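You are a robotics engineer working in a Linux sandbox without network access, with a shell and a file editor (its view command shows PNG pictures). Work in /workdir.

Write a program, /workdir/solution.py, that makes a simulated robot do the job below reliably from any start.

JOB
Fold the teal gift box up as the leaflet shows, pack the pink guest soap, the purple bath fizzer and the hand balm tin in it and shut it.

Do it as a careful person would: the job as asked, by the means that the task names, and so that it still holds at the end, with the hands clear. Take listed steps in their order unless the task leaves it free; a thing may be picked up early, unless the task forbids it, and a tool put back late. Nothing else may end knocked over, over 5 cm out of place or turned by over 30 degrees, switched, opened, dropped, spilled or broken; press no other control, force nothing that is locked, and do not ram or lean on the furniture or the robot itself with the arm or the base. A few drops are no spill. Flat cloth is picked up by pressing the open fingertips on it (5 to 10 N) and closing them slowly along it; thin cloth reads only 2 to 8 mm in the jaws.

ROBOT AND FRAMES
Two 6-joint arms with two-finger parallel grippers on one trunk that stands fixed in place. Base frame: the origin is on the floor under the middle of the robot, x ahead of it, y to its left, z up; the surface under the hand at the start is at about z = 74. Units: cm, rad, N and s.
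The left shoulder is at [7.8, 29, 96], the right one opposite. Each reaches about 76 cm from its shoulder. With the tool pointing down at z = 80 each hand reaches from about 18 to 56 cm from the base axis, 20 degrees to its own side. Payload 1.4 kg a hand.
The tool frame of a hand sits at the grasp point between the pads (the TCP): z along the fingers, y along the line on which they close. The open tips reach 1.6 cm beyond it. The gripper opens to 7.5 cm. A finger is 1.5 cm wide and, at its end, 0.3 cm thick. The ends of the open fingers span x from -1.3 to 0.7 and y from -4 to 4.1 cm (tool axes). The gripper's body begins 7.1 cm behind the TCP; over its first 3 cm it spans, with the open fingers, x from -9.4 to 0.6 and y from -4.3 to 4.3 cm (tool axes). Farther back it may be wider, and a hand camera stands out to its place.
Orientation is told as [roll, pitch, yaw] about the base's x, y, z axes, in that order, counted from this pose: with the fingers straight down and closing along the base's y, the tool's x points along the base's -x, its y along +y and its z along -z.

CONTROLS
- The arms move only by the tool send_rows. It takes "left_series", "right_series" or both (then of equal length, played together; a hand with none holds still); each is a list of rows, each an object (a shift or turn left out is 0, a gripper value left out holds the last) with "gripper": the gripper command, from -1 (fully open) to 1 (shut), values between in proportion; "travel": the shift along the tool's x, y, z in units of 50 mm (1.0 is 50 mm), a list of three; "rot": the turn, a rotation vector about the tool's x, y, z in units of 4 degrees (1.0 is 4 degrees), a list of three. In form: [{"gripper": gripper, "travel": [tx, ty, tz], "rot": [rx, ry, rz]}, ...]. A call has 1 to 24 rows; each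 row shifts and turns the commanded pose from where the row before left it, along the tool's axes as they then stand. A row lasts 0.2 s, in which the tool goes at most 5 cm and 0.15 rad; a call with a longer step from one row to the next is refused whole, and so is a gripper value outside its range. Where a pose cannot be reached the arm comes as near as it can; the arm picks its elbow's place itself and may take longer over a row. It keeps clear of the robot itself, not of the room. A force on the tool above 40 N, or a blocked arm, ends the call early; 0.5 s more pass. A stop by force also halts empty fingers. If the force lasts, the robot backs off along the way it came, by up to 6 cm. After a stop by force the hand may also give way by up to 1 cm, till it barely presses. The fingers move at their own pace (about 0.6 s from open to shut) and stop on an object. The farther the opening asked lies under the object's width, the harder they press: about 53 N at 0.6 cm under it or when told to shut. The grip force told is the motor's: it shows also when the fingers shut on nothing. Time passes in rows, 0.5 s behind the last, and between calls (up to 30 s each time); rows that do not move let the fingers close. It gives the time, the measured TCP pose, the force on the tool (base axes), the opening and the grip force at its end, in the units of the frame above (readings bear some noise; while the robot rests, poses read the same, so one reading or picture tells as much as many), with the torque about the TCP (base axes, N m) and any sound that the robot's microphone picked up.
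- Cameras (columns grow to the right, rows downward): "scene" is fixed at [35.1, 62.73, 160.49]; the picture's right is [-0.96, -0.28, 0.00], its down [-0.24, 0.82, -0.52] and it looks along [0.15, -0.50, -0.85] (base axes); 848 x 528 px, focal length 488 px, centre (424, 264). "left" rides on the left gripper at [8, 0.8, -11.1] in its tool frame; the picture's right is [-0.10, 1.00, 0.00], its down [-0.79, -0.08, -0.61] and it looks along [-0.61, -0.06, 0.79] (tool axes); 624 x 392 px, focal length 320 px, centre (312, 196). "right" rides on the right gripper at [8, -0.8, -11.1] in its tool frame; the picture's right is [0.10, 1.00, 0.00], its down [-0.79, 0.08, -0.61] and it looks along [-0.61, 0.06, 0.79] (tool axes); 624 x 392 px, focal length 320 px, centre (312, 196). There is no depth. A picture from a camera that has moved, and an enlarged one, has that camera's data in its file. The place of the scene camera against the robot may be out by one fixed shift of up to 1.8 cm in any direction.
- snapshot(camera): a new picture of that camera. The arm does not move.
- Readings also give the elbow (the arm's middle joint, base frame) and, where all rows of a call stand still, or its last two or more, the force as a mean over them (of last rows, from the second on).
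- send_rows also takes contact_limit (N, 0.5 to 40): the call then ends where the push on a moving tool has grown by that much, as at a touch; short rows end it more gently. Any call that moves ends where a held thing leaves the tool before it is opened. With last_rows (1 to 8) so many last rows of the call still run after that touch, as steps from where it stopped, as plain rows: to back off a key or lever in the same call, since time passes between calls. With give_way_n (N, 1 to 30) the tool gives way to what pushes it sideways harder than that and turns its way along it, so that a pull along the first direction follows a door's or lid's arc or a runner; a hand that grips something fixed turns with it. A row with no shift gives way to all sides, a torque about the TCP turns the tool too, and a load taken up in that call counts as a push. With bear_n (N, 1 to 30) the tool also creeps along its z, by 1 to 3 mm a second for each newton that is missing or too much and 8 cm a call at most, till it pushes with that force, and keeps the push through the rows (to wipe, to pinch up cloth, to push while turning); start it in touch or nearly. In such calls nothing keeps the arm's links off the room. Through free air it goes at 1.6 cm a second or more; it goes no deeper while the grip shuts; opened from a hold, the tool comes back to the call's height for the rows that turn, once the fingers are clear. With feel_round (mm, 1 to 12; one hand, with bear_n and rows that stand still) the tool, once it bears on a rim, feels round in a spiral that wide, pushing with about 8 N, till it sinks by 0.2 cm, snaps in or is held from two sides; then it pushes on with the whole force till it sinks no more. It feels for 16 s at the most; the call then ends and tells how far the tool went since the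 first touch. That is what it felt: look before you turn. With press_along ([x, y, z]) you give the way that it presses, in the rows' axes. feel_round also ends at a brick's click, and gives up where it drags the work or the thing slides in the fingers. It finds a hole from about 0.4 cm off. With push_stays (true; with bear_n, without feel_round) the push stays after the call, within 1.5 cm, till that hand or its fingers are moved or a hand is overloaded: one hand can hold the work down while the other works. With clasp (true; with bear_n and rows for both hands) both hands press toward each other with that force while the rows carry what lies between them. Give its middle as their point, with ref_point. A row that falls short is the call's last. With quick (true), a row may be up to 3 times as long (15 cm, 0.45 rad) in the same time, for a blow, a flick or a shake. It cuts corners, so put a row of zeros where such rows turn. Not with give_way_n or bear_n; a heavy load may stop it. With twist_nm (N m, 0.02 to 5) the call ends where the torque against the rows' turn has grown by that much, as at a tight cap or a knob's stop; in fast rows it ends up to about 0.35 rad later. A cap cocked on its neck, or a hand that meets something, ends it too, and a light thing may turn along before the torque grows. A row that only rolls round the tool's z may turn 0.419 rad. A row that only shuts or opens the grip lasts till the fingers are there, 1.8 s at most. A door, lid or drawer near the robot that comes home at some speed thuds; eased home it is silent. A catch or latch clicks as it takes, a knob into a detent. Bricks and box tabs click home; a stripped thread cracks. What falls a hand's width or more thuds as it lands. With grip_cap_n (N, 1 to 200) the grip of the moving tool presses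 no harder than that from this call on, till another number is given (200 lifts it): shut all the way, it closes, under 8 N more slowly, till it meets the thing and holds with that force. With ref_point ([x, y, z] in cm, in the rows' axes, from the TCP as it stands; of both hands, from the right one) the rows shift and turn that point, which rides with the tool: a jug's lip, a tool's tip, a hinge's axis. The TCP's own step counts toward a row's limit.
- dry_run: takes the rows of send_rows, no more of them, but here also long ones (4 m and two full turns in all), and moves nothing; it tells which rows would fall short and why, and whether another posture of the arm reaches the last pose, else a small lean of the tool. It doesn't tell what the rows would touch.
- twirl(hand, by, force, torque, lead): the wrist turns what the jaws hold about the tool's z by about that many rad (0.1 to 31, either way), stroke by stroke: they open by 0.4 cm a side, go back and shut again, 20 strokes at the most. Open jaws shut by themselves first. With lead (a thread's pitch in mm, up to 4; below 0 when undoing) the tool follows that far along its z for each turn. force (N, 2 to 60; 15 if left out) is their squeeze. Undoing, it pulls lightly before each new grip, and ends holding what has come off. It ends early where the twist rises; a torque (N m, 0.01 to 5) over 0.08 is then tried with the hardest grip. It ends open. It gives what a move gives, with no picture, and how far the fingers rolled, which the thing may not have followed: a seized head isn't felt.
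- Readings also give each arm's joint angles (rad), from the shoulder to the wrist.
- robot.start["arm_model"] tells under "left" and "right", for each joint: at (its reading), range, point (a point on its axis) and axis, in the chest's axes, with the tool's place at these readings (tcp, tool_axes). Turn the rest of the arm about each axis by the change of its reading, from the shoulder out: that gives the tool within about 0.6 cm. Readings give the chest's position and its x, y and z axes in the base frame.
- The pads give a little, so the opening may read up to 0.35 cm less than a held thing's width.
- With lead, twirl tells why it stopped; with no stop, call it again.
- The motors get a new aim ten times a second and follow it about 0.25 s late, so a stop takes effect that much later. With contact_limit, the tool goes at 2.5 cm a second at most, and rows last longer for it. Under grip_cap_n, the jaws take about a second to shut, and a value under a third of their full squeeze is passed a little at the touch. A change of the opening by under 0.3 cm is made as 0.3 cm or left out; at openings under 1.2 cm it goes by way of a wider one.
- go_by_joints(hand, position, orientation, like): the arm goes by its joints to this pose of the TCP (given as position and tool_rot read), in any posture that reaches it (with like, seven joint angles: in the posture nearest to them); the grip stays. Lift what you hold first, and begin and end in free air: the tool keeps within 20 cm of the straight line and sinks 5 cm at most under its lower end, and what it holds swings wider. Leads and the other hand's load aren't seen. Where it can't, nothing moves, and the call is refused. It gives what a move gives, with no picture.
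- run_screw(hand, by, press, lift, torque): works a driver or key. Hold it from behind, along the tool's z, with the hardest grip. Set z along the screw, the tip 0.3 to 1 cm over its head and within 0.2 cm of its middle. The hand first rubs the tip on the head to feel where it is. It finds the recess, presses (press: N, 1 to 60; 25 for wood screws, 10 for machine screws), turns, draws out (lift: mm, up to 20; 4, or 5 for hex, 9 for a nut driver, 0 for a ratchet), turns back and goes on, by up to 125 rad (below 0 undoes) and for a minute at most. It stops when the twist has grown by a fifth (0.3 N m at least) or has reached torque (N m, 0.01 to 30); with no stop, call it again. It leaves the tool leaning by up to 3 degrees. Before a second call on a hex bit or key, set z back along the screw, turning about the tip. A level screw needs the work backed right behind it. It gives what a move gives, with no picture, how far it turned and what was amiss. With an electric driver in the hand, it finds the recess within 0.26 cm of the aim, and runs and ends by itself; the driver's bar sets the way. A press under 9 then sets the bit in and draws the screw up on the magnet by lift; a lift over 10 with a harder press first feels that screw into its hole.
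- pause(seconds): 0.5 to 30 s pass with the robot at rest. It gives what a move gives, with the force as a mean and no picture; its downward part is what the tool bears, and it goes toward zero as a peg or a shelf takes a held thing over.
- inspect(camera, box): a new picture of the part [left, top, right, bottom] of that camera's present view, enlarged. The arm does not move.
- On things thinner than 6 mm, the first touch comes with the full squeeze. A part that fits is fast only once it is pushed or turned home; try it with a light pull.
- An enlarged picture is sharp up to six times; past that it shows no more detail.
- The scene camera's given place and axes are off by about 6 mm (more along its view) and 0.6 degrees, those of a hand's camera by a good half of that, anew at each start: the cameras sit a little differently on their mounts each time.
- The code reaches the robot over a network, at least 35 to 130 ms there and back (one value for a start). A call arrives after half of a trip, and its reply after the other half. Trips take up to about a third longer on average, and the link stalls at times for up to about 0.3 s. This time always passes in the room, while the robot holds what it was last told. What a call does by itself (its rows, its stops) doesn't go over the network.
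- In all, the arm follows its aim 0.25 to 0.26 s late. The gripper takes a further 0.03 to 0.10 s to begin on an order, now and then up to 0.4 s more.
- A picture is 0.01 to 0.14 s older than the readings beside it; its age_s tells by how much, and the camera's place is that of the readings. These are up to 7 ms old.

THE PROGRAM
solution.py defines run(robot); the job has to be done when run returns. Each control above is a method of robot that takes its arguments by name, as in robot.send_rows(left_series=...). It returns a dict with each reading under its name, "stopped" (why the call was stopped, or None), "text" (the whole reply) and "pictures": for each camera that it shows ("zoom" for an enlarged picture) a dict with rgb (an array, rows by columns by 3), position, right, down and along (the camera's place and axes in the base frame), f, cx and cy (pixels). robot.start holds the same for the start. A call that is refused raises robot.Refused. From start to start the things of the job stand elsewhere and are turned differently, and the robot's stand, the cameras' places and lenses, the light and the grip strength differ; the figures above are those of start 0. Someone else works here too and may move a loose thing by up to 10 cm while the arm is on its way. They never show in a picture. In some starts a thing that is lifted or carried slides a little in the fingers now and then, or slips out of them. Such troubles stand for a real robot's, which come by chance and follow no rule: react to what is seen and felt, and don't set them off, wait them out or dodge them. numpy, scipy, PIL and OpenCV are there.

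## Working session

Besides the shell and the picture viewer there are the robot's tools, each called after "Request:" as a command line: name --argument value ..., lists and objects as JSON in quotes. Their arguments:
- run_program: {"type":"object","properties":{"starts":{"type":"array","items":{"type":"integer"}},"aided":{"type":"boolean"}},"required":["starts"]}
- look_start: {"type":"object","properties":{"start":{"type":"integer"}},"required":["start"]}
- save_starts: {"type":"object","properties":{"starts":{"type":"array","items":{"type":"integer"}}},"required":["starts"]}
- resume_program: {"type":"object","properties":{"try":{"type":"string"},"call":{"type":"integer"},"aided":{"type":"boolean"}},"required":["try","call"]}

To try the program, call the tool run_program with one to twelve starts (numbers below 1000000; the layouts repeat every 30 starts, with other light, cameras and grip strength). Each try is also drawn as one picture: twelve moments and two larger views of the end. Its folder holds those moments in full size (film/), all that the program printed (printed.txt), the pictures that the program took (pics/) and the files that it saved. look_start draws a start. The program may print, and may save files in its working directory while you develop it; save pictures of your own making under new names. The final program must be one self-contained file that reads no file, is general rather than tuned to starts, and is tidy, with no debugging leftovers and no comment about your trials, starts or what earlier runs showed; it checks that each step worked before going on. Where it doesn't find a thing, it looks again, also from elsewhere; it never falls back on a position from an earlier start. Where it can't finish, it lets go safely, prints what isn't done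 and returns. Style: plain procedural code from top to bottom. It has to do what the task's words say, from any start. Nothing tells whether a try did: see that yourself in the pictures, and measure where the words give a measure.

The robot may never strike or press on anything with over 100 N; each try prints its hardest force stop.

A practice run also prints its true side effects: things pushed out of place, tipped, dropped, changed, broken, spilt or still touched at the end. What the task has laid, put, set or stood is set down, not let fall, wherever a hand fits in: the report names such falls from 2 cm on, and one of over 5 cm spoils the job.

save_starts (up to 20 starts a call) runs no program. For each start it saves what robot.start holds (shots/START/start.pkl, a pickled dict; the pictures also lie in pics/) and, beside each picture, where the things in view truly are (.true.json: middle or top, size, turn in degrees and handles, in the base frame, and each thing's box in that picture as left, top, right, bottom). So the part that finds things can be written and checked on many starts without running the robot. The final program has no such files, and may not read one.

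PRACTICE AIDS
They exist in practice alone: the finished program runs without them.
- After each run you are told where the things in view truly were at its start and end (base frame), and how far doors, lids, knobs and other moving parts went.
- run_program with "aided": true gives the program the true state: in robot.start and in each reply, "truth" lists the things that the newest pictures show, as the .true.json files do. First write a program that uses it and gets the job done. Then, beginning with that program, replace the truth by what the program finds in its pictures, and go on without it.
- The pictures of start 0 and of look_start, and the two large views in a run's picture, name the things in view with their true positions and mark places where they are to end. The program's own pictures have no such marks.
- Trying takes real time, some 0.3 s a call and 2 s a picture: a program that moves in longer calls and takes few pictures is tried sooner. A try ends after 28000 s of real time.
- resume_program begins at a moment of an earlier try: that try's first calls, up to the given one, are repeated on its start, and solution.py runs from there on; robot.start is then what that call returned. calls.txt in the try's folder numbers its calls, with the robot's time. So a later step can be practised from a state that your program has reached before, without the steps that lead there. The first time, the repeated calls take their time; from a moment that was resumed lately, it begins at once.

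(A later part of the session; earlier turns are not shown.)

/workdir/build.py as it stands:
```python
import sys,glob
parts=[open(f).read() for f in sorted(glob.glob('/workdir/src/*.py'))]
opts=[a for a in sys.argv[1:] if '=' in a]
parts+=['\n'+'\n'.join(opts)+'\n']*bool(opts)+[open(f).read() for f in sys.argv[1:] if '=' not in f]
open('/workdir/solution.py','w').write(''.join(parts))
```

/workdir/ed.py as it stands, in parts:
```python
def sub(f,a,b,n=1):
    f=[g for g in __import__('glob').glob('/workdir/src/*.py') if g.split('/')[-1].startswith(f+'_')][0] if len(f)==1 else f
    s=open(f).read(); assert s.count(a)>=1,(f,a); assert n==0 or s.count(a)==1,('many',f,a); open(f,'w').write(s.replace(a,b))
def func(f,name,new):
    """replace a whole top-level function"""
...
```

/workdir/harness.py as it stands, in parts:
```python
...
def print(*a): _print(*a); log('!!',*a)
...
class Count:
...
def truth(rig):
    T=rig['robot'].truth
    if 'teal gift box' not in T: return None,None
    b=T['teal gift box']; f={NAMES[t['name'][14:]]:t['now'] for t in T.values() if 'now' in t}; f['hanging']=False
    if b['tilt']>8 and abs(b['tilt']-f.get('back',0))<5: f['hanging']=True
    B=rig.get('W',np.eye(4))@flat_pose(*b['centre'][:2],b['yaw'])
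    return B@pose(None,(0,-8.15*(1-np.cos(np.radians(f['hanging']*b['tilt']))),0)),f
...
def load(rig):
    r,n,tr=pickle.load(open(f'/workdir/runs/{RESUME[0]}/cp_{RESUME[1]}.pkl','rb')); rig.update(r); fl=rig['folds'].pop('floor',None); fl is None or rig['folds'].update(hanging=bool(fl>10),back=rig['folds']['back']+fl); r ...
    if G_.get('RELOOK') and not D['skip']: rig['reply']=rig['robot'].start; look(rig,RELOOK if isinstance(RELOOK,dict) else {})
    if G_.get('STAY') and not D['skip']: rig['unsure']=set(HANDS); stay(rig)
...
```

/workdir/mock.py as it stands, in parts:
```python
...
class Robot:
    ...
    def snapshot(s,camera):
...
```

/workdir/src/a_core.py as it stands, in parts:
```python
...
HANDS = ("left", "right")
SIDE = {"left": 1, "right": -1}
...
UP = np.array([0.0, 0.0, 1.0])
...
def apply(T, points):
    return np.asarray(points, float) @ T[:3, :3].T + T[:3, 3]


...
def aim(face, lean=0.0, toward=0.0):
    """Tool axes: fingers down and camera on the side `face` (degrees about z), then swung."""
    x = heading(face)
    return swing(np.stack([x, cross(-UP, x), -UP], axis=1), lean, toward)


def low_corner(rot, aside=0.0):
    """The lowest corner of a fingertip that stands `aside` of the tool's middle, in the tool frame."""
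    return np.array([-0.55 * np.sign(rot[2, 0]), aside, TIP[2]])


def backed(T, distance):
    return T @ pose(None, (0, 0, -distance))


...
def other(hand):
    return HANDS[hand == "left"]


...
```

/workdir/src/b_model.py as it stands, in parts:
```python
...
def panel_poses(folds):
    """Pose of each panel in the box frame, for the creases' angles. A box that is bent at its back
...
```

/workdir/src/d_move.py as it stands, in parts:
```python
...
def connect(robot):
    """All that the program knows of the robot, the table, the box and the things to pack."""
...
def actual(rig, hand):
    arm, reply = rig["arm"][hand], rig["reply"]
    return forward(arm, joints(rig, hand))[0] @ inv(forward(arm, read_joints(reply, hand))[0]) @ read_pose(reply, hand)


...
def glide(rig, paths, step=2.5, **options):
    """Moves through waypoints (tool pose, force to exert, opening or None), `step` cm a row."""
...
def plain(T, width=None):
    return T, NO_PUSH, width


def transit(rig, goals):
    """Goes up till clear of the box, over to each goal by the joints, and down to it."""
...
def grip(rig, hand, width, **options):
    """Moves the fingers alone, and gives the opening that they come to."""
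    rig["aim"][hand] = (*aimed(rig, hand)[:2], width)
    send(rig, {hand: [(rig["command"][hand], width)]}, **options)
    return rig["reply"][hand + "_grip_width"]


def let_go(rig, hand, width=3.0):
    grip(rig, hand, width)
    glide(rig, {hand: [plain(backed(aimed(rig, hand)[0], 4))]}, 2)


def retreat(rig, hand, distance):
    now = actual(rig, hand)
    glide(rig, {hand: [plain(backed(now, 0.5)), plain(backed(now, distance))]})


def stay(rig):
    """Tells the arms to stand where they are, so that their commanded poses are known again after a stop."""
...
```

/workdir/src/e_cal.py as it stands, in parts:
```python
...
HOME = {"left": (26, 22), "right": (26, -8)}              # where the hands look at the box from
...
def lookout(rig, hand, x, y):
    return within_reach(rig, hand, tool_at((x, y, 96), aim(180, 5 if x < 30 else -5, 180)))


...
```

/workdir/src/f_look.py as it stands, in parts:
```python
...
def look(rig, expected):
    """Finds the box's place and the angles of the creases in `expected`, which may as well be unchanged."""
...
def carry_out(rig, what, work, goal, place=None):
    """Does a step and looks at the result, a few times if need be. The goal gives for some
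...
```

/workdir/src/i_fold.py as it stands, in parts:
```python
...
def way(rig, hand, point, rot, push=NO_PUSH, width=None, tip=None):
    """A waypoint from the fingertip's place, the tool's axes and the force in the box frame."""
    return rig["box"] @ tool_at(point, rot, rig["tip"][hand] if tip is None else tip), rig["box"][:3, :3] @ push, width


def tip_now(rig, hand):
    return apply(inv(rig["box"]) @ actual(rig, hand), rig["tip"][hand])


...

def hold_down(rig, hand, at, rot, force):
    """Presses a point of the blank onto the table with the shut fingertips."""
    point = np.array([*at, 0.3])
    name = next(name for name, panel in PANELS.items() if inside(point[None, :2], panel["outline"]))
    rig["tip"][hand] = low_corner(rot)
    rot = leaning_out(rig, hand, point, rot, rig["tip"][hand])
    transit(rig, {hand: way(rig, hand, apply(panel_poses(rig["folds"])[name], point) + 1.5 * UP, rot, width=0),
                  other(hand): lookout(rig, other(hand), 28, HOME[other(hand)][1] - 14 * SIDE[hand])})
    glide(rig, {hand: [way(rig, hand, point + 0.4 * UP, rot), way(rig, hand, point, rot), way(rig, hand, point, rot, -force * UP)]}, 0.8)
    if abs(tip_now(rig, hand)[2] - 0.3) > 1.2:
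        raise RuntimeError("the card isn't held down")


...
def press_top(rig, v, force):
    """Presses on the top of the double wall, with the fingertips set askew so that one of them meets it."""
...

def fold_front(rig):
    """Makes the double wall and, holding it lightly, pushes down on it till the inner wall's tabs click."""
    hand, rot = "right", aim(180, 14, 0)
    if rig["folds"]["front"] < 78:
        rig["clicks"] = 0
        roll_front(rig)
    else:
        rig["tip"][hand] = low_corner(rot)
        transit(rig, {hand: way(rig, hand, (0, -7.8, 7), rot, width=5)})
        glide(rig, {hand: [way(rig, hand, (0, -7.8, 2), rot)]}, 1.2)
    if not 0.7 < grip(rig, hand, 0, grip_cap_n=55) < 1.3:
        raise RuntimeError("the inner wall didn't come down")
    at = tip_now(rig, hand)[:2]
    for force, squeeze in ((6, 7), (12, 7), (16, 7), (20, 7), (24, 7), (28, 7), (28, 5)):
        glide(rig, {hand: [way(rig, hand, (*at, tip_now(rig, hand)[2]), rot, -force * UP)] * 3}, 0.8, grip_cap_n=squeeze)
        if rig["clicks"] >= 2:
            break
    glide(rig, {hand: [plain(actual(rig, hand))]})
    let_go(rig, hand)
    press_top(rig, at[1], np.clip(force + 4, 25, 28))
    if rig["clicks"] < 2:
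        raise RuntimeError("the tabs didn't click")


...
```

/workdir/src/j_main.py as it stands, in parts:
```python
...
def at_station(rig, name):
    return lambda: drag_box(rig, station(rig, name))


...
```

Request:
resume_program --try "118_start444" --call 263 --aided true

```text
start 444: the program ran to its end; ended at 559 s after 3 calls; force stops 0; side effects: wb box front is still touched; wb box inner is still touched; picture: runs/120_start444/film.png
truly, at the start (base frame, cm): teal gift box middle [37.8, 15.4, 74.1], turned -11.0 degrees; pink guest soap middle [31.9, -9.1, 75.2], turned -78.0 degrees; teal gift box inside top [37.9, 15.6, 74.3], turned -11.0 degrees; purple bath fizzer middle [23.6, -4.3, 75.1], turned 38.0 degrees; hand balm tin middle [47.2, -12.9, 75.0], turned 87.0 degrees; teal gift box left side middle [25.7, 17.7, 74.1], turned to 0.0 degrees (shut 90.0, open 0.0); teal gift box left front ear middle [23.8, 7.1, 74.1], turned to -0.0 degrees (shut 90.0, open 0.0); teal gift box front wall middle [35.9, 4.8, 74.1], turned to -0.0 degrees (shut 90.0, open 0.0); teal gift box wall top middle [35.3, 1.8, 74.1], turned to -0.0 degrees (shut 90.0, open 0.0); teal gift box left back ear middle [27.7, 28.2, 74.1], turned to 0.0 degrees (shut 90.0, open 0.0); teal gift box back wall middle [39.8, 26.1, 74.1], turned to -0.0 degrees (shut 90.0, open 0.0); teal gift box inner wall middle [34.8, -1.0, 74.1], turned to -0.0 degrees (shut 90.0, open 0.0); teal gift box right side middle [50.0, 13.2, 74.1], turned to 0.0 degrees (shut 90.0, open 0.0); teal gift box right front ear middle [48.0, 2.6, 74.1], turned to -0.0 degrees (shut 90.0, open 0.0); teal gift box right back ear middle [51.9, 23.8, 74.1], turned to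 0.0 degrees (shut 90.0, open 0.0); teal gift box left lid wing middle [30.7, 38.6, 74.1], turned to 0.0 degrees (shut 90.0, open 0.0)
truly, at the end (base frame, cm): teal gift box middle [39.6, -6.0, 74.2], turned -6.0 degrees; pink guest soap middle [45.7, -37.2, 75.2], turned -180.0 degrees; teal gift box inside top [39.6, -5.8, 74.3], turned -6.0 degrees; hand balm tin middle [55.7, -37.5, 75.0], turned 76.0 degrees; teal gift box front wall middle [38.7, -14.1, 76.8], turned to 90.1 degrees (shut 90.0, open 0.0); teal gift box inner wall middle [38.8, -13.4, 77.1], turned to 111.9 degrees (shut 90.0, open 0.0); teal gift box left front ear middle [32.0, -13.0, 76.8], turned to 89.7 degrees (shut 90.0, open 0.0); teal gift box wall top middle [38.7, -13.7, 79.6], turned to 68.2 degrees (shut 90.0, open 0.0); teal gift box right back ear middle [47.2, 1.3, 76.8], turned to 85.3 degrees (shut 90.0, open 0.0); teal gift box right front ear middle [45.4, -14.5, 76.8], turned to 89.7 degrees (shut 90.0, open 0.0); teal gift box left side middle [30.0, -4.9, 76.8], turned to 90.0 degrees (shut 90.0, open 0.0); teal gift box back wall middle [40.8, 4.8, 74.2], turned to -0.1 degrees (shut 90.0, open 0.0); teal gift box left back ear middle [33.8, 2.7, 76.8], turned to 86.3 degrees (shut 90.0, open 0.0); teal gift box right side middle [49.2, -7.0, 76.8], turned to 90.0 degrees (shut 90.0, open 0.0); teal gift box lid middle [41.9, 15.0, 74.2], turned to 0.0 degrees (shut 90.0, open 0.0); teal gift box right lid wing middle [53.1, 14.1, 74.2], turned to 1.3 degrees (shut 90.0, open 0.0)
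truly, parts that move: teal gift box left side turns from 90 (shut) to 0 (open) degrees: 0 at the start, 0 to 161.6 on the way, 90 at the end; teal gift box left front ear turns from 90 (shut) to 0 (open) degrees: -0 at the start, -78.9 to 149.9 on the way, 89.7 at the end; teal gift box front wall turns from 90 (shut) to 0 (open) degrees: -0 at the start, -1.4 to 90.5 on the way, 90.1 at the end; teal gift box wall top turns from 90 (shut) to 0 (open) degrees: -0 at the start, -0 to 97.4 on the way, 68.2 at the end; teal gift box left back ear turns from 90 (shut) to 0 (open) degrees: 0 at the start, -78.9 to 158.9 on the way, 86.3 at the end; teal gift box back wall turns from 90 (shut) to 0 (open) degrees: -0 at the start, -0.3 to 1.5 on the way, -0.1 at the end; teal gift box inner wall turns from 90 (shut) to 0 (open) degrees: -0 at the start, -0 to 111.9 on the way, 111.9 at the end; teal gift box right side turns from 90 (shut) to 0 (open) degrees: 0 at the start, 0 to 161.7 on the way, 90 at the end
```

```bash
cd /workdir && d=$(ls -d runs/* | tail -1); echo $d; cat $d/log.txt $d/printed.txt; ls $d/pics | tail
```

```text
runs/120_start444
time_s: 558.6
left_position: [42.4, 3.89, 84.94]
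left_tool_rot: [-0.016, -0.677, -1.663]
left_force: [0.7, -1.1, 0.4]
left_mean force: [0.48, -0.01, 0.48]
left_ft_torque: [-0.01, 0.0, -0.01]
left_grip_width: 0.0
left_gripper_force: 11.5
left_joint angles: [0.475, 0.597, 0.0, 1.627, 0.644, 0.942, -1.
start box [0.4 1.] 1.3 tilt 0 {'front': 90.1, 'inner': 111.9, 'fe-': 89.7, 'top': 68.2, 'be+': 85.3, 'fe+': 89.7, 'side-': 90.0, 'back': -0.1, 'be-': 86.3, 'side+': 90.0, 'lid': 0.0, 'wing+': 1.3, 'hanging': False} tip [-2.8 -7.1 0.8] 0.85
teal gift box front wall [-0. -8.1 2.8]
teal gift box inner wall [-0. -7.4 3.1]
teal gift box left front ear [-6.8 -7.8 2.8]
teal gift box wall top [-0.1 -7.8 5.6]
teal gift box right back ear [6.8 8.1 2.8]
teal gift box right front ear [6.7 -7.8 2.8]
teal gift box back wall [0.1 10.9 0.2]
teal gift box left back ear [-6.7 8. 2.8]
309_scene.json
309_scene.png
310_left.json
310_left.png
311_right.json
311_right.png
```

```bash
cd /workdir && grep -l "didn't click" runs/*/printed.txt | tr '\n' ' '; echo; python3 - <<'E'
import glob,re
rows=[]
for f in sorted(glob.glob('/workdir/runs/*/steps.txt')):
    n=f.split('/')[-2]
    if int(n[:3])<95: continue
    L=open(f).read().split('\n')
    out=[]
    for i,l in enumerate(L):
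        if 'roll_front:17' in l or 'fold_front:14' in l or 'press_top:5' in l:
            m=re.search(r'R\[\S+ (\S+) (\S+)\] F\[\S+ \S+ (\S+)\]',l); t=re.search(r'top=(\d+)',l)
            out.append(('|' if 'roll' in l else 'P' if 'press' in l else '')+f"{m[2]}/{float(m[3]):.0f}"+(f"/t{t[1]}" if t else ''))
        elif 'SOUND' in l and 'click' in l: out.append('*'*l.count('click'))
    if out: print(n,' '.join(out))
E
```

```text
runs/068_start37/printed.txt runs/100_start216/printed.txt runs/118_start444/printed.txt 
111_start249 |0.9/1/t72 0.6/-4 ** 0.5/-12/t80 P5.6/-24/t94
111_start315 |1.2/-0 |0.8/1/t70 0.5/-5/t72 0.4/-12/t79 ** 0.2/-15 P5.4/-24/t89
111_start350 |1.3/0 |3.6/-11/t3 |3.6/-9/t4 |1./0/t70 0.8/-5 0.7/-12/t79 ** 0.1/-12/t81 P5.4/-24/t90
114_start350 |1./1/t71 0.8/-5 ** 0.7/-11/t80 P5.4/-24/t93
115_start251 |1./1/t71 0.9/-6/t74 ** 0.9/-12/t80 P5.7/-25/t94
115_start314 |0.7/1/t72 0.7/-5 ** 0.6/-11/t81 P5.5/-24/t94
115_start318 |1.6/-0/t72 1.6/-6 1.6/-11/t79 ** 1.5/-15/t80 P5.5/-24/t94
115_start321 |0.7/1/t74 0.7/-6 0.6/-11/t79 ** 0.4/-15 P5.5/-25/t90
115_start322 |0.9/0/t72 0.6/-5 0.5/-12/t78 ** 0.5/-16/t80 P5.4/-24/t92
115_start323 |1.3/-0/t71 1./-4 0.9/-12/t79 ** 0.8/-16 P5.3/-24/t94
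115_start325 |0.9/0/t69 0.9/-6 0.8/-12/t76 ** 0.7/-15/t81 P5.6/-25/t94
115_start326 |0.9/1/t71 0.6/-3 0.5/-12/t78 ** 0.2/-14/t81 P5.6/-25/t94
115_start327 |0.9/1/t68 0.7/-5/t71 0.6/-12/t78 ** 0.4/-14/t80 P5.6/-25/t94
115_start329 |0.9/-1/t70 0.8/-5 0.6/-11/t79 ** 0.5/-15 P5.5/-24/t95
115_start350 |1./0/t72 0.6/-4 ** 0.5/-12/t80 P5.5/-24/t94
119_start444 |1./1/t70 1./-6/t74 ** 0.7/-10/t81 P5.7/-26/t87
```

Request:
resume_program --try "118_start444" --call 270 --aided true

```text
start 444: the program ran to its end; ended at 568 s after 3 calls; force stops 0; side effects: wb box front is still touched; wb box inner is still touched; picture: runs/121_start444/film.png
truly, at the start (base frame, cm): teal gift box middle [37.8, 15.4, 74.1], turned -11.0 degrees; pink guest soap middle [31.9, -9.1, 75.2], turned -78.0 degrees; teal gift box inside top [37.9, 15.6, 74.3], turned -11.0 degrees; purple bath fizzer middle [23.6, -4.3, 75.1], turned 38.0 degrees; hand balm tin middle [47.2, -12.9, 75.0], turned 87.0 degrees; teal gift box left side middle [25.7, 17.7, 74.1], turned to 0.0 degrees (shut 90.0, open 0.0); teal gift box left front ear middle [23.8, 7.1, 74.1], turned to -0.0 degrees (shut 90.0, open 0.0); teal gift box front wall middle [35.9, 4.8, 74.1], turned to -0.0 degrees (shut 90.0, open 0.0); teal gift box wall top middle [35.3, 1.8, 74.1], turned to -0.0 degrees (shut 90.0, open 0.0); teal gift box left back ear middle [27.7, 28.2, 74.1], turned to 0.0 degrees (shut 90.0, open 0.0); teal gift box back wall middle [39.8, 26.1, 74.1], turned to -0.0 degrees (shut 90.0, open 0.0); teal gift box inner wall middle [34.8, -1.0, 74.1], turned to -0.0 degrees (shut 90.0, open 0.0); teal gift box right side middle [50.0, 13.2, 74.1], turned to 0.0 degrees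 (shut 90.0, open 0.0); teal gift box right front ear middle [48.0, 2.6, 74.1], turned to -0.0 degrees (shut 90.0, open 0.0); teal gift box right back ear middle [51.9, 23.8, 74.1], turned to 0.0 degrees (shut 90.0, open 0.0); teal gift box left lid wing middle [30.7, 38.6, 74.1], turned to 0.0 degrees (shut 90.0, open 0.0)
truly, at the end (base frame, cm): teal gift box middle [39.6, -6.0, 74.2], turned -6.0 degrees; pink guest soap middle [45.7, -37.2, 75.2], turned -180.0 degrees; teal gift box inside top [39.6, -5.8, 74.3], turned -6.0 degrees; hand balm tin middle [55.7, -37.5, 75.0], turned 76.0 degrees; teal gift box front wall middle [38.7, -14.1, 76.8], turned to 90.0 degrees (shut 90.0, open 0.0); teal gift box inner wall middle [38.8, -13.5, 77.1], turned to 110.3 degrees (shut 90.0, open 0.0); teal gift box left front ear middle [32.0, -13.0, 76.8], turned to 89.6 degrees (shut 90.0, open 0.0); teal gift box wall top middle [38.7, -13.8, 79.6], turned to 69.8 degrees (shut 90.0, open 0.0); teal gift box right back ear middle [47.2, 1.3, 76.8], turned to 85.3 degrees (shut 90.0, open 0.0); teal gift box right front ear middle [45.4, -14.5, 76.8], turned to 89.6 degrees (shut 90.0, open 0.0); teal gift box left side middle [30.0, -4.9, 76.8], turned to 90.0 degrees (shut 90.0, open 0.0); teal gift box back wall middle [40.8, 4.8, 74.2], turned to -0.1 degrees (shut 90.0, open 0.0); teal gift box left back ear middle [33.8, 2.7, 76.8], turned to 86.3 degrees (shut 90.0, open 0.0); teal gift box right side middle [49.2, -7.1, 76.8], turned to 90.0 degrees (shut 90.0, open 0.0); teal gift box lid middle [41.9, 15.0, 74.2], turned to 0.0 degrees (shut 90.0, open 0.0); teal gift box right lid wing middle [53.1, 14.1, 74.2], turned to 1.3 degrees (shut 90.0, open 0.0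)
truly, parts that move: teal gift box left side turns from 90 (shut) to 0 (open) degrees: 0 at the start, 0 to 90 on the way, 90 at the end; teal gift box left front ear turns from 90 (shut) to 0 (open) degrees: -0 at the start, -0 to 89.7 on the way, 89.6 at the end; teal gift box front wall turns from 90 (shut) to 0 (open) degrees: -0 at the start, -0 to 90.1 on the way, 90 at the end; teal gift box wall top turns from 90 (shut) to 0 (open) degrees: -0 at the start, -0 to 69.8 on the way, 69.8 at the end; teal gift box left back ear turns from 90 (shut) to 0 (open) degrees: 0 at the start, 0 to 86.3 on the way, 86.3 at the end; teal gift box back wall turns from 90 (shut) to 0 (open) degrees: -0 at the start, -0.1 to -0 on the way, -0.1 at the end; teal gift box inner wall turns from 90 (shut) to 0 (open) degrees: -0 at the start, -0 to 111.9 on the way, 110.3 at the end; teal gift box right side turns from 90 (shut) to 0 (open) degrees: 0 at the start, 0 to 90 on the way, 90 at the end
```

```bash
cd /workdir && d=$(ls -d runs/* | tail -1); echo $d; tail -9 $d/log.txt; cat $d/printed.txt
```

```text
runs/121_start444
start box [0.4 1.] 1.3 tilt 0 {'front': 90.0, 'inner': 110.4, 'fe-': 89.6, 'top': 69.8, 'be+': 85.3, 'fe+': 89.6, 'side-': 90.0, 'back': -0.1, 'be-': 86.3, 'side+': 90.0, 'lid': 0.0, 'wing+': 1.3, 'hanging': False} tip [-3.2 -7.5 0.4] 0.85
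teal gift box front wall [-0. -8.1 2.8]
teal gift box inner wall [-0. -7.5 3.1]
teal gift box left front ear [-6.8 -7.8 2.8]
teal gift box wall top [-0.1 -7.9 5.6]
teal gift box right back ear [6.8 8.1 2.8]
teal gift box right front ear [6.7 -7.8 2.8]
teal gift box back wall [0.1 10.9 0.2]
teal gift box left back ear [-6.7 8. 2.8]
```

Request:
resume_program --try "118_start444" --call 274 --aided true

```text
start 444: the program ran to its end; ended at 576 s after 3 calls; force stops 0; side effects: none; picture: runs/122_start444/film.png
truly, at the start (base frame, cm): teal gift box middle [37.8, 15.4, 74.1], turned -11.0 degrees; pink guest soap middle [31.9, -9.1, 75.2], turned -78.0 degrees; teal gift box inside top [37.9, 15.6, 74.3], turned -11.0 degrees; purple bath fizzer middle [23.6, -4.3, 75.1], turned 38.0 degrees; hand balm tin middle [47.2, -12.9, 75.0], turned 87.0 degrees; teal gift box left side middle [25.7, 17.7, 74.1], turned to 0.0 degrees (shut 90.0, open 0.0); teal gift box left front ear middle [23.8, 7.1, 74.1], turned to -0.0 degrees (shut 90.0, open 0.0); teal gift box front wall middle [35.9, 4.8, 74.1], turned to -0.0 degrees (shut 90.0, open 0.0); teal gift box wall top middle [35.3, 1.8, 74.1], turned to -0.0 degrees (shut 90.0, open 0.0); teal gift box left back ear middle [27.7, 28.2, 74.1], turned to 0.0 degrees (shut 90.0, open 0.0); teal gift box back wall middle [39.8, 26.1, 74.1], turned to -0.0 degrees (shut 90.0, open 0.0); teal gift box inner wall middle [34.8, -1.0, 74.1], turned to -0.0 degrees (shut 90.0, open 0.0); teal gift box right side middle [50.0, 13.2, 74.1], turned to 0.0 degrees (shut 90.0, open 0.0); teal gift box right front ear middle [48.0, 2.6, 74.1], turned to -0.0 degrees (shut 90.0, open 0.0);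 teal gift box right back ear middle [51.9, 23.8, 74.1], turned to 0.0 degrees (shut 90.0, open 0.0); teal gift box left lid wing middle [30.7, 38.6, 74.1], turned to 0.0 degrees (shut 90.0, open 0.0)
truly, at the end (base frame, cm): teal gift box middle [35.5, -7.0, 74.2], turned 40.0 degrees; pink guest soap middle [45.7, -37.2, 75.2], turned -180.0 degrees; teal gift box inside top [35.4, -6.9, 74.3], turned 40.0 degrees; hand balm tin middle [55.7, -37.5, 75.0], turned 76.0 degrees; teal gift box wall top middle [40.7, -13.0, 79.6], turned to 70.5 degrees (shut 90.0, open 0.0); teal gift box inner wall middle [40.3, -12.6, 77.1], turned to 104.1 degrees (shut 90.0, open 0.0); teal gift box front wall middle [40.9, -13.3, 76.8], turned to 89.5 degrees (shut 90.0, open 0.0); teal gift box right front ear middle [45.7, -8.7, 76.8], turned to 89.6 degrees (shut 90.0, open 0.0); teal gift box left side middle [28.2, -13.3, 76.8], turned to 90.0 degrees (shut 90.0, open 0.0); teal gift box right side middle [42.9, -0.8, 76.8], turned to 90.0 degrees (shut 90.0, open 0.0); teal gift box left back ear middle [25.2, -5.3, 76.8], turned to 86.0 degrees (shut 90.0, open 0.0); teal gift box right back ear middle [35.4, 3.5, 76.8], turned to 85.2 degrees (shut 90.0, open 0.0); teal gift box back wall middle [28.5, 1.2, 74.2], turned to 0.1 degrees (shut 90.0, open 0.0); teal gift box right lid wing middle [30.2, 16.6, 74.2], turned to 1.1 degrees (shut 90.0, open 0.0); teal gift box lid flap middle [15.4, 16.5, 74.2], turned to 0.2 degrees (shut 90.0, open 0.0); teal gift box lid middle [21.8, 9.0, 74.2], turned to -0.1 degrees (shut 90.0, open 0.0)
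truly, parts that move: teal gift box left side turns from 90 (shut) to 0 (open) degrees: 0 at the start, 0 to 90 on the way, 90 at the end; teal gift box left front ear turns from 90 (shut) to 0 (open) degrees: -0 at the start, -0 to 89.6 on the way, 89.6 at the end; teal gift box front wall turns from 90 (shut) to 0 (open) degrees: -0 at the start, -0 to 90 on the way, 89.5 at the end; teal gift box wall top turns from 90 (shut) to 0 (open) degrees: -0 at the start, -0 to 70.5 on the way, 70.5 at the end; teal gift box left back ear turns from 90 (shut) to 0 (open) degrees: 0 at the start, 0 to 86.3 on the way, 86 at the end; teal gift box back wall turns from 90 (shut) to 0 (open) degrees: -0 at the start, -0.1 to 0.8 on the way, 0.1 at the end; teal gift box inner wall turns from 90 (shut) to 0 (open) degrees: -0 at the start, -0 to 110.4 on the way, 104.1 at the end; teal gift box right side turns from 90 (shut) to 0 (open) degrees: 0 at the start, 0 to 90 on the way, 90 at the end
```

```bash
cd /workdir && d=$(ls -d runs/* | tail -1); echo $d; grep -a "^start" $d/log.txt; cat $d/printed.txt; python3 - <<E
import cv2,glob,numpy as np
f=sorted(glob.glob('$d/pics/*.png'))[-3:]
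cv2.imwrite('/tmp/m.png',np.hstack([cv2.resize(cv2.imread(x),(624,392)) for x in f]))
E
```

```text
runs/122_start444
start box [-3.5 -0.5] 47.3 tilt 0 {'top': 70.5, 'inner': 104.1, 'front': 89.5, 'fe-': 89.6, 'fe+': 89.6, 'side-': 90.0, 'side+': 90.0, 'be-': 86.0, 'be+': 85.2, 'back': 0.1, 'wing+': 1.1, 'flap': 0.2, 'lid': -0.1, 'hanging': False} tip [0.2 -7.7 7.3] 2.02
```

View /tmp/m.png

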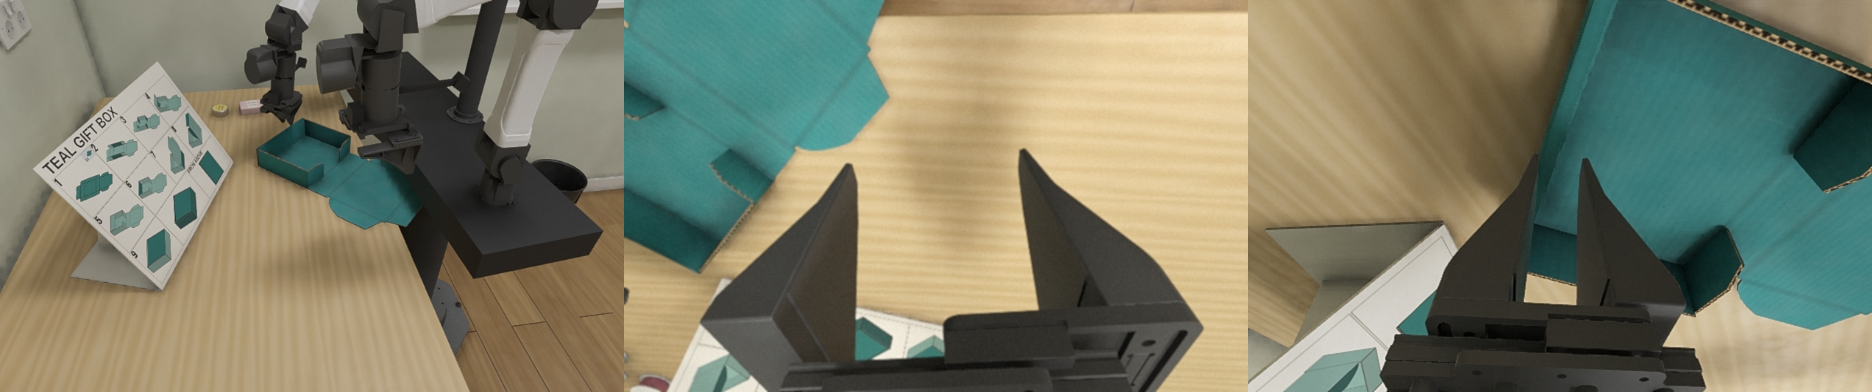

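Request:
resume_program --try "118_start444" --call 273 --aided true

```text
start 444: the program ran to its end; ended at 571 s after 3 calls; force stops 0; side effects: wb box front is still touched; wb box inner is still touched; picture: runs/123_start444/film.png
truly, at the start (base frame, cm): teal gift box middle [37.8, 15.4, 74.1], turned -11.0 degrees; pink guest soap middle [31.9, -9.1, 75.2], turned -78.0 degrees; teal gift box inside top [37.9, 15.6, 74.3], turned -11.0 degrees; purple bath fizzer middle [23.6, -4.3, 75.1], turned 38.0 degrees; hand balm tin middle [47.2, -12.9, 75.0], turned 87.0 degrees; teal gift box left side middle [25.7, 17.7, 74.1], turned to 0.0 degrees (shut 90.0, open 0.0); teal gift box left front ear middle [23.8, 7.1, 74.1], turned to -0.0 degrees (shut 90.0, open 0.0); teal gift box front wall middle [35.9, 4.8, 74.1], turned to -0.0 degrees (shut 90.0, open 0.0); teal gift box wall top middle [35.3, 1.8, 74.1], turned to -0.0 degrees (shut 90.0, open 0.0); teal gift box left back ear middle [27.7, 28.2, 74.1], turned to 0.0 degrees (shut 90.0, open 0.0); teal gift box back wall middle [39.8, 26.1, 74.1], turned to -0.0 degrees (shut 90.0, open 0.0); teal gift box inner wall middle [34.8, -1.0, 74.1], turned to -0.0 degrees (shut 90.0, open 0.0); teal gift box right side middle [50.0, 13.2, 74.1], turned to 0.0 degrees (shut 90.0, open 0.0); teal gift box right front ear middle [48.0, 2.6, 74.1], turned to -0.0 degrees (shut 90.0, open 0.0); teal gift box right back ear middle [51.9, 23.8, 74.1], turned to 0.0 degrees (shut 90.0, open 0.0); teal gift box left lid wing middle [30.7, 38.6, 74.1], turned to 0.0 degrees (shut 90.0, open 0.0)
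truly, at the end (base frame, cm): teal gift box middle [38.3, -7.4, 76.8], turned -7.0 degrees; pink guest soap middle [45.7, -37.2, 75.2], turned -180.0 degrees; teal gift box inside top [38.3, -7.2, 77.0], turned -7.0 degrees; hand balm tin middle [55.7, -37.5, 75.0], turned 76.0 degrees; teal gift box inner wall middle [37.6, -13.6, 80.7], turned to 86.6 degrees (shut 90.0, open 0.0); teal gift box front wall middle [37.4, -15.3, 80.3], turned to 87.8 degrees (shut 90.0, open 0.0); teal gift box left front ear middle [30.7, -14.1, 80.3], turned to 89.5 degrees (shut 90.0, open 0.0); teal gift box wall top middle [37.4, -14.8, 83.0], turned to 69.5 degrees (shut 90.0, open 0.0); teal gift box right back ear middle [46.0, 0.0, 78.6], turned to 85.3 degrees (shut 90.0, open 0.0); teal gift box back wall middle [39.6, 3.3, 75.8], turned to 0.8 degrees (shut 90.0, open 0.0); teal gift box left side middle [28.8, -5.9, 79.6], turned to 90.0 degrees (shut 90.0, open 0.0); teal gift box left back ear middle [32.6, 1.6, 78.7], turned to 86.2 degrees (shut 90.0, open 0.0); teal gift box lid middle [40.8, 13.5, 75.0], turned to 0.9 degrees (shut 90.0, open 0.0); teal gift box right side middle [47.9, -8.3, 79.4], turned to 90.0 degrees (shut 90.0, open 0.0); teal gift box right lid wing middle [52.0, 12.5, 75.0], turned to 1.3 degrees (shut 90.0, open 0.0); teal gift box left lid wing middle [29.7, 15.2, 75.1], turned to 1.3 degrees (shut 90.0, open 0.0)
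truly, parts that move: teal gift box left side turns from 90 (shut) to 0 (open) degrees: 0 at the start, 0 to 90 on the way, 90 at the end; teal gift box left front ear turns from 90 (shut) to 0 (open) degrees: -0 at the start, -0 to 89.6 on the way, 89.5 at the end; teal gift box front wall turns from 90 (shut) to 0 (open) degrees: -0 at the start, -0 to 90 on the way, 87.8 at the end; teal gift box wall top turns from 90 (shut) to 0 (open) degrees: -0 at the start, -0 to 69.8 on the way, 69.5 at the end; teal gift box left back ear turns from 90 (shut) to 0 (open) degrees: 0 at the start, 0 to 86.3 on the way, 86.2 at the end; teal gift box back wall turns from 90 (shut) to 0 (open) degrees: -0 at the start, -0.1 to 0.8 on the way, 0.8 at the end; teal gift box inner wall turns from 90 (shut) to 0 (open) degrees: -0 at the start, -0 to 110.4 on the way, 86.6 at the end; teal gift box right side turns from 90 (shut) to 0 (open) degrees: 0 at the start, 0 to 90 on the way, 90 at the end
```

```bash
cd /workdir && d=$(ls -d runs/* | tail -1); echo $d; grep -a "^start" $d/log.txt; cat $d/printed.txt; python3 - <<E
import cv2,glob,numpy as np
f=sorted(glob.glob('$d/pics/*.png'))[-3:]
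cv2.imwrite('/tmp/m.png',np.hstack([cv2.resize(cv2.imread(x),(624,392)) for x in f]))
E
```

```text
runs/123_start444
start box [-0.7 -0.5] 0.3 tilt 6 {'inner': 86.6, 'front': 87.8, 'fe-': 89.5, 'top': 69.5, 'be+': 85.3, 'back': 0.8, 'side-': 90.0, 'fe+': 89.5, 'be-': 86.2, 'lid': 0.9, 'side+': 90.0, 'wing+': 1.3, 'wing-': 1.3, 'hanging': False} tip [-4.1 -7.4 4.3] 2.97
```

View /tmp/m.png

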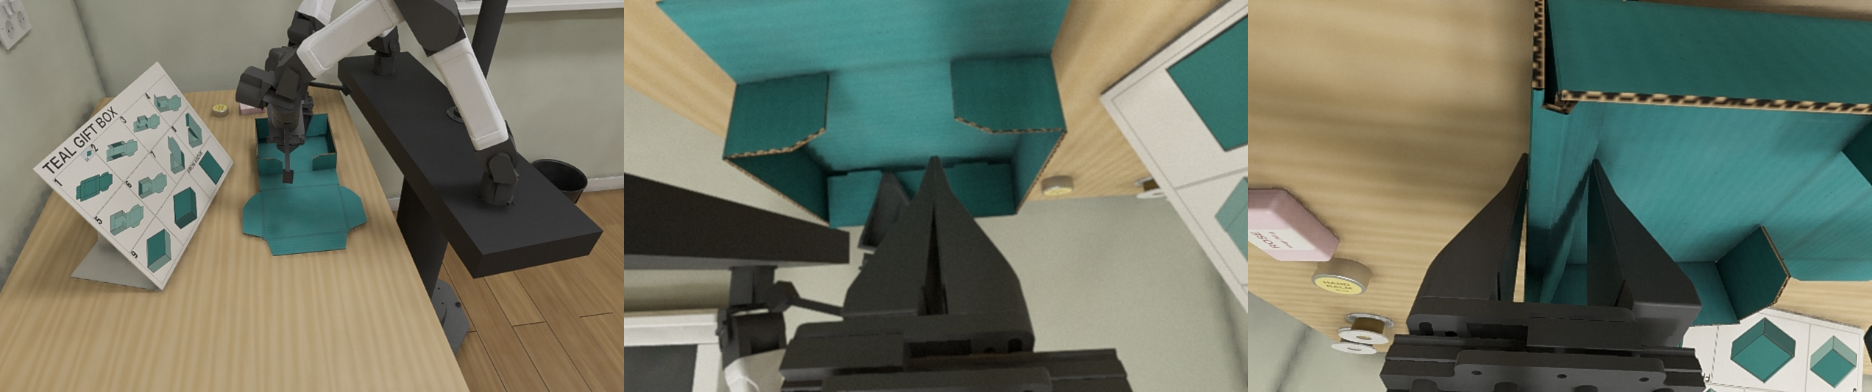

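```bash
cd /workdir && cat runs/068_start37/printed.txt runs/100_start216/printed.txt; cat ed.py; cat > /tmp/e.py <<'E'
from ed import *
sub('i','''def hold_down(rig, hand, at, rot, force):
    """Presses a point of the blank onto the table with the shut fingertips."""''','''def hold_down(rig, hand, at, rot, force, other_stays=False):
    """Presses a point of the blank onto the table with the shut fingertips."""''')
sub('i','''    transit(rig, {hand: way(rig, hand, apply(panel_poses(rig["folds"])[name], point) + 1.5 * UP, rot, width=0),
                  other(hand): lookout(rig, other(hand), 28, HOME[other(hand)][1] - 14 * SIDE[hand])})
''','''    goals = {hand: way(rig, hand, apply(panel_poses(rig["folds"])[name], point) + 1.5 * UP, rot, width=0)}
    if not other_stays:
        goals[other(hand)] = lookout(rig, other(hand), 28, HOME[other(hand)][1] - 14 * SIDE[hand])
    transit(rig, goals)
''')
sub('i','''def fold_front(rig):
    """Makes the double wall and, holding it lightly, pushes down on it till the inner wall's tabs click."""
''','''def seat_tabs(rig):
    """Holds the double wall lightly and pushes down on it till the inner wall's tabs click. Fingers that
    have slid down to the box's floor by then take the wall again higher up. Gives the force that it took."""
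    hand, rot = "right", aim(180, 14, 0)
    for attempt in range(3):
        if attempt:
            hold_down(rig, "left", (2, 2), aim(90, 40, 270), 22, other_stays=True)
            grip(rig, hand, 3)
            glide(rig, {hand: [way(rig, hand, (*at, 2), rot, lift * UP) for lift in (4, 4, 0)]}, 0.8)
            retreat(rig, "left", 12)
        if not 0.7 < grip(rig, hand, 0, grip_cap_n=55) < 1.3:
            raise RuntimeError("the inner wall didn't come down")
        at = tip_now(rig, hand)[:2]
        for force, squeeze in ((6, 7), (12, 7), (16, 7), (20, 7), (24, 7), (28, 7)):
            glide(rig, {hand: [way(rig, hand, (*at, tip_now(rig, hand)[2]), rot, -force * UP)] * 3}, 0.8, grip_cap_n=squeeze)
            if rig["clicks"] >= 2:
                break
        glide(rig, {hand: [plain(actual(rig, hand))]})
        if rig["clicks"] >= 2:
            break
    return force


def fold_front(rig):
    """Makes the double wall and locks it."""
''')
sub('i','''    if not 0.7 < grip(rig, hand, 0, grip_cap_n=55) < 1.3:
        raise RuntimeError("the inner wall didn't come down")
    at = tip_now(rig, hand)[:2]
    for force, squeeze in ((6, 7), (12, 7), (16, 7), (20, 7), (24, 7), (28, 7), (28, 5)):
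        glide(rig, {hand: [way(rig, hand, (*at, tip_now(rig, hand)[2]), rot, -force * UP)] * 3}, 0.8, grip_cap_n=squeeze)
        if rig["clicks"] >= 2:
            break
    glide(rig, {hand: [plain(actual(rig, hand))]})
    let_go(rig, hand)
    press_top(rig, at[1], np.clip(force + 4, 25, 28))
''','''    force = seat_tabs(rig)
    v = tip_now(rig, hand)[1]
    let_go(rig, hand)
    press_top(rig, v, np.clip(force + 4, 25, 28))
''')
E
PYTHONPATH=. python3 /tmp/e.py
cat > exp/x_444.py <<'E'

def run(robot):
    robot=Count(robot); rig=connect(robot)
    r,n,tr=pickle.load(open('/workdir/runs/119_start444/cp_4.2.pkl','rb'))
    for k in r:
        if k not in('reply','command','width','aim'): rig[k]=r[k]
    for c in('scene','right'): robot.snapshot(camera=c)
    rot=aim(180,14,0); rig['tip']['right']=low_corner(rot); rig['clicks']=0
    rig['unsure']=set(HANDS); stay(rig)
    if MODE==1:
        rig['width']={'left':0,'right':0}
        force=seat_tabs(rig); v=tip_now(rig,'right')[1]; let_go(rig,'right'); press_top(rig,v,25)
    else:
        rig['box']=truth(rig)[0]; rig['folds'].update(front=90,top=88,inner=92)
        look(rig,dict(front=90,top=88,inner=92))
        carry_out(rig, "the front wall", lambda: fold_front(rig), {"front": (78, 90, 102), "top": (0, 88, 180), "inner": (0, 92, 180)}, at_station(rig, "front"))
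E
python3 build.py MODE=1 harness.py exp/x_444.py
```

```text
Trouble with the soap: the soap isn't in the fingers.
Trouble with the soap: stopped in row 11 (right hand): the held thing left the tool; the commanded pose is now the measured one.
Trouble with the fizzer: stopped in row 6 (right hand): the held thing left the tool; the commanded pose is now the measured one.
Trouble with the tabs: the tabs didn't click.
Trouble with a wing: wing- at 14 degrees.
Trouble with a wing: wing- at 59 degrees.
Trouble with the tin: the tin isn't in the fingers.
Trouble with the tin: the tin isn't in the fingers.
Trouble with the tin: the tin isn't in the fingers.
Trouble with the tin: the tin isn't in the fingers.
Stopped, since the tin didn't get to its place. Not done: packing, shutting the box.
Trouble with the front wall: the tabs didn't click.
The box is folded, packed and shut.
def sub(f,a,b,n=1):
    f=[g for g in __import__('glob').glob('/workdir/src/*.py') if g.split('/')[-1].startswith(f+'_')][0] if len(f)==1 else f
    s=open(f).read(); assert s.count(a)>=1,(f,a); assert n==0 or s.count(a)==1,('many',f,a); open(f,'w').write(s.replace(a,b))
def func(f,name,new):
    """replace a whole top-level function"""
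    import re
    f=[g for g in __import__('glob').glob('/workdir/src/*.py') if g.split('/')[-1].startswith(f+'_')][0]
    s=open(f).read(); m=re.search(r'^def '+name+r'\(.*?(?=\n\n\n|\n*\Z)',s,re.S|re.M); assert m,name
    if new: s=s[:m.start()]+new.strip('\n')+s[m.end():]
    else: s=s[:m.start()]+s[m.end():].lstrip('\n')
    open(f,'w').write(s.rstrip('\n')+'\n')
```

Request:
resume_program --try "118_start444" --call 270 --aided true

```text
start 444: the program crashed; ended at 581 s after 13 calls; force stops 0; side effects: wb box front is still touched; wb box inner is still touched; picture: runs/124_start444/film.png
truly, at the start (base frame, cm): teal gift box middle [37.8, 15.4, 74.1], turned -11.0 degrees; pink guest soap middle [31.9, -9.1, 75.2], turned -78.0 degrees; teal gift box inside top [37.9, 15.6, 74.3], turned -11.0 degrees; purple bath fizzer middle [23.6, -4.3, 75.1], turned 38.0 degrees; hand balm tin middle [47.2, -12.9, 75.0], turned 87.0 degrees; teal gift box left side middle [25.7, 17.7, 74.1], turned to 0.0 degrees (shut 90.0, open 0.0); teal gift box left front ear middle [23.8, 7.1, 74.1], turned to -0.0 degrees (shut 90.0, open 0.0); teal gift box front wall middle [35.9, 4.8, 74.1], turned to -0.0 degrees (shut 90.0, open 0.0); teal gift box wall top middle [35.3, 1.8, 74.1], turned to -0.0 degrees (shut 90.0, open 0.0); teal gift box left back ear middle [27.7, 28.2, 74.1], turned to 0.0 degrees (shut 90.0, open 0.0); teal gift box back wall middle [39.8, 26.1, 74.1], turned to -0.0 degrees (shut 90.0, open 0.0); teal gift box inner wall middle [34.8, -1.0, 74.1], turned to -0.0 degrees (shut 90.0, open 0.0); teal gift box right side middle [50.0, 13.2, 74.1], turned to 0.0 degrees (shut 90.0, open 0.0); teal gift box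 right front ear middle [48.0, 2.6, 74.1], turned to -0.0 degrees (shut 90.0, open 0.0); teal gift box right back ear middle [51.9, 23.8, 74.1], turned to 0.0 degrees (shut 90.0, open 0.0); teal gift box left lid wing middle [30.7, 38.6, 74.1], turned to 0.0 degrees (shut 90.0, open 0.0)
truly, at the end (base frame, cm): teal gift box middle [39.6, -6.0, 74.2], turned -6.0 degrees; pink guest soap middle [45.7, -37.2, 75.2], turned -180.0 degrees; teal gift box inside top [39.6, -5.8, 74.3], turned -6.0 degrees; hand balm tin middle [55.7, -37.5, 75.0], turned 76.0 degrees; teal gift box front wall middle [38.7, -14.1, 76.8], turned to 90.0 degrees (shut 90.0, open 0.0); teal gift box inner wall middle [38.8, -13.5, 77.1], turned to 109.2 degrees (shut 90.0, open 0.0); teal gift box left front ear middle [32.1, -13.0, 76.8], turned to 89.6 degrees (shut 90.0, open 0.0); teal gift box wall top middle [38.7, -13.8, 79.6], turned to 70.9 degrees (shut 90.0, open 0.0); teal gift box right front ear middle [45.4, -14.5, 76.8], turned to 89.6 degrees (shut 90.0, open 0.0); teal gift box right back ear middle [47.2, 1.3, 76.8], turned to 85.3 degrees (shut 90.0, open 0.0); teal gift box left side middle [30.0, -4.9, 76.8], turned to 90.0 degrees (shut 90.0, open 0.0); teal gift box right side middle [49.2, -7.1, 76.8], turned to 90.0 degrees (shut 90.0, open 0.0); teal gift box left back ear middle [33.8, 2.7, 76.8], turned to 86.3 degrees (shut 90.0, open 0.0); teal gift box back wall middle [40.8, 4.8, 74.2], turned to -0.0 degrees (shut 90.0, open 0.0); teal gift box lid middle [41.9, 15.0, 74.1], turned to 0.0 degrees (shut 90.0, open 0.0); teal gift box right lid wing middle [53.2, 14.1, 74.2], turned to 1.3 degrees (shut 90.0, open 0.0)
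truly, parts that move: teal gift box left side turns from 90 (shut) to 0 (open) degrees: 0 at the start, 0 to 90 on the way, 90 at the end; teal gift box left front ear turns from 90 (shut) to 0 (open) degrees: -0 at the start, -0 to 89.6 on the way, 89.6 at the end; teal gift box front wall turns from 90 (shut) to 0 (open) degrees: -0 at the start, -0 to 90 on the way, 90 at the end; teal gift box wall top turns from 90 (shut) to 0 (open) degrees: -0 at the start, -0 to 70.9 on the way, 70.9 at the end; teal gift box left back ear turns from 90 (shut) to 0 (open) degrees: 0 at the start, 0 to 86.3 on the way, 86.3 at the end; teal gift box back wall turns from 90 (shut) to 0 (open) degrees: -0 at the start, -0.1 to -0 on the way, -0 at the end; teal gift box inner wall turns from 90 (shut) to 0 (open) degrees: -0 at the start, -0 to 110.4 on the way, 109.2 at the end; teal gift box right side turns from 90 (shut) to 0 (open) degrees: 0 at the start, 0 to 90 on the way, 90 at the end
Traceback (most recent call last):
  File "solution.py", line 2040, in run
    force=seat_tabs(rig); v=tip_now(rig,'right')[1]; let_go(rig,'right'); press_top(rig,v,25)
  File "solution.py", line 1627, in seat_tabs
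    hold_down(rig, "left", (2, 2), aim(90, 40, 270), 22, other_stays=True)
    ~~~~~~~~~^^^^^^^^^^^^^^^^^^^^^^^^^^^^^^^^^^^^^^^^^^^^^^^^^^^^^^^^^^^^^
  File "solution.py", line 1361, in hold_down
    transit(rig, goals)
    ~~~~~~~^^^^^^^^^^^^
  File "solution.py", line 591, in transit
    glide(rig, paths, 3.5)
    ~~~~~^^^^^^^^^^^^^^^^^
  File "solution.py", line 1918, in <lambda>
    f=G_[name]; G_[name]=lambda *a,**k: g(f,*a,**k)
                                        ~^^^^^^^^^^
  File "solution.py", line 1933, in _
    try: f(rig,paths,*a,**k)
         ~^^^^^^^^^^^^^^^^^^
  File "solution.py", line 555, in glide
    send(rig, commands, **options)
    ~~~~^^^^^^^^^^^^^^^^^^^^^^^^^^
  File "solution.py", line 535, in send
    raise RuntimeError(reply["stopped"] or "an arm fell short of its way")
RuntimeError: an arm fell short of its way
```

```bash
cd /workdir && d=$(ls -d runs/* | tail -1); echo $d; cut -c1-170 $d/steps.txt; cat $d/printed.txt
```

```text
runs/124_start444
 grip right 0.85
 572 seat_tabs:14 R[-2.8 -7.1 0.8] F[-0.3 0.2 -6.] box[0.4 1.] 1 t0 front=90 inner=110 fe-=90 top=70 be+=85 fe+=90 side-=90 be-=86 side+=90
 573 seat_tabs:14 R[-2.8 -7.1 0.8] F[-0.5 0.4 -12.2] box[0.4 1.] 1 t0 
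 574 seat_tabs:14 R[-2.7 -7.2 0.8] F[-0.7 0.5 -16.3] box[0.4 1.] 1 t0 
 576 seat_tabs:14 R[-2.8 -7.1 0.8] F[-0.8 0.5 -19.9] box[0.4 1.] 1 t0 
 577 seat_tabs:14 R[-2.8 -7.3 0.8] F[-1.1 0.6 -23.8] box[0.4 1.] 1 t0 
 578 seat_tabs:14 R[-2.9 -7.3 0.6] F[-1.3 0.6 -27.2] box[0.4 1.] 1 t0 
 580 seat_tabs:17 R[-2.8 -7.1 0.8] F[0.2 0.1 -1.2] box[0.4 1.] 1 t0 
 STOP 581.2 left hand out of reach, approached as far as the arm can: row 6 (row 6: the arm would meet the other arm; short by 1.5 cm and 0.0 rad)
Traceback (most recent call last):
  File "solution.py", line 2040, in run
    force=seat_tabs(rig); v=tip_now(rig,'right')[1]; let_go(rig,'right'); press_top(rig,v,25)
  File "solution.py", line 1627, in seat_tabs
    hold_down(rig, "left", (2, 2), aim(90, 40, 270), 22, other_stays=True)
    ~~~~~~~~~^^^^^^^^^^^^^^^^^^^^^^^^^^^^^^^^^^^^^^^^^^^^^^^^^^^^^^^^^^^^^
  File "solution.py", line 1361, in hold_down
    transit(rig, goals)
    ~~~~~~~^^^^^^^^^^^^
  File "solution.py", line 591, in transit
    glide(rig, paths, 3.5)
    ~~~~~^^^^^^^^^^^^^^^^^
  File "solution.py", line 1918, in <lambda>
    f=G_[name]; G_[name]=lambda *a,**k: g(f,*a,**k)
                                        ~^^^^^^^^^^
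  File "solution.py", line 1933, in _
    try: f(rig,paths,*a,**k)
         ~^^^^^^^^^^^^^^^^^^
  File "solution.py", line 555, in glide
    send(rig, commands, **options)
    ~~~~^^^^^^^^^^^^^^^^^^^^^^^^^^
  File "solution.py", line 535, in send
    raise RuntimeError(reply["stopped"] or "an arm fell short of its way")
RuntimeError: an arm fell short of its way
```

```bash
cd /workdir && cat > /tmp/e.py <<'E'
from ed import *
sub('i','''def hold_down(rig, hand, at, rot, force, other_stays=False):''','''def hold_down(rig, hand, at, rot, force):''')
sub('i','''    goals = {hand: way(rig, hand, apply(panel_poses(rig["folds"])[name], point) + 1.5 * UP, rot, width=0)}
    if not other_stays:
        goals[other(hand)] = lookout(rig, other(hand), 28, HOME[other(hand)][1] - 14 * SIDE[hand])
    transit(rig, goals)
''','''    transit(rig, {hand: way(rig, hand, apply(panel_poses(rig["folds"])[name], point) + 1.5 * UP, rot, width=0),
                  other(hand): lookout(rig, other(hand), 28, HOME[other(hand)][1] - 14 * SIDE[hand])})
''')
func('i','seat_tabs','''
def slide_up(rig):
    """Moves the loosened right fingers higher up the double wall. The left hand holds the floor
    down meanwhile, since the inner wall springs out and clings to them."""
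    rot = aim(90, 40, 270)
    rig["tip"]["left"] = low_corner(rot)
    spot = way(rig, "left", (2, 4, 0.3), rot)[0]
    transit(rig, {"left": plain(backed(spot, 13), 0)})
    glide(rig, {"left": [plain(backed(spot, 0.5)), plain(spot), (spot, -24 * UP, None)]}, 1)
    grip(rig, "right", 3)
    higher = way(rig, "right", (*tip_now(rig, "right")[:2], 2), aim(180, 14, 0))[0]
    glide(rig, {"right": [(higher, lift * UP, None) for lift in (4, 4, 0)]}, 0.8)
    retreat(rig, "left", 13)


def seat_tabs(rig):
    """Holds the double wall lightly and lets the fingers slide down it, till the inner wall's tabs click."""
    hand, rot = "right", aim(180, 14, 0)
    if not 0.7 < grip(rig, hand, 0, grip_cap_n=55) < 1.3:
        raise RuntimeError("the inner wall didn't come down")
    at = tip_now(rig, hand)[:2]
    for force in (6, 12, 16, 20, 24, 28):
        glide(rig, {hand: [way(rig, hand, (*at, tip_now(rig, hand)[2]), rot, -force * UP)] * 3}, 0.8, grip_cap_n=7)
        if rig["clicks"] >= 2:
            break
    glide(rig, {hand: [plain(actual(rig, hand))]})
    return at[1], force
''')
sub('i','''    force = seat_tabs(rig)
    v = tip_now(rig, hand)[1]
''','''    v, force = seat_tabs(rig)
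    for _ in range(2):
        if rig["clicks"] < 2:
            slide_up(rig)
            v, force = seat_tabs(rig)
''')
E
PYTHONPATH=. python3 /tmp/e.py
sed -i "s/force=seat_tabs(rig); v=tip_now(rig,'right')\[1\];/slide_up(rig); v,force=seat_tabs(rig);/" exp/x_444.py
python3 build.py MODE=1 harness.py exp/x_444.py
```

```text
(no output)
```

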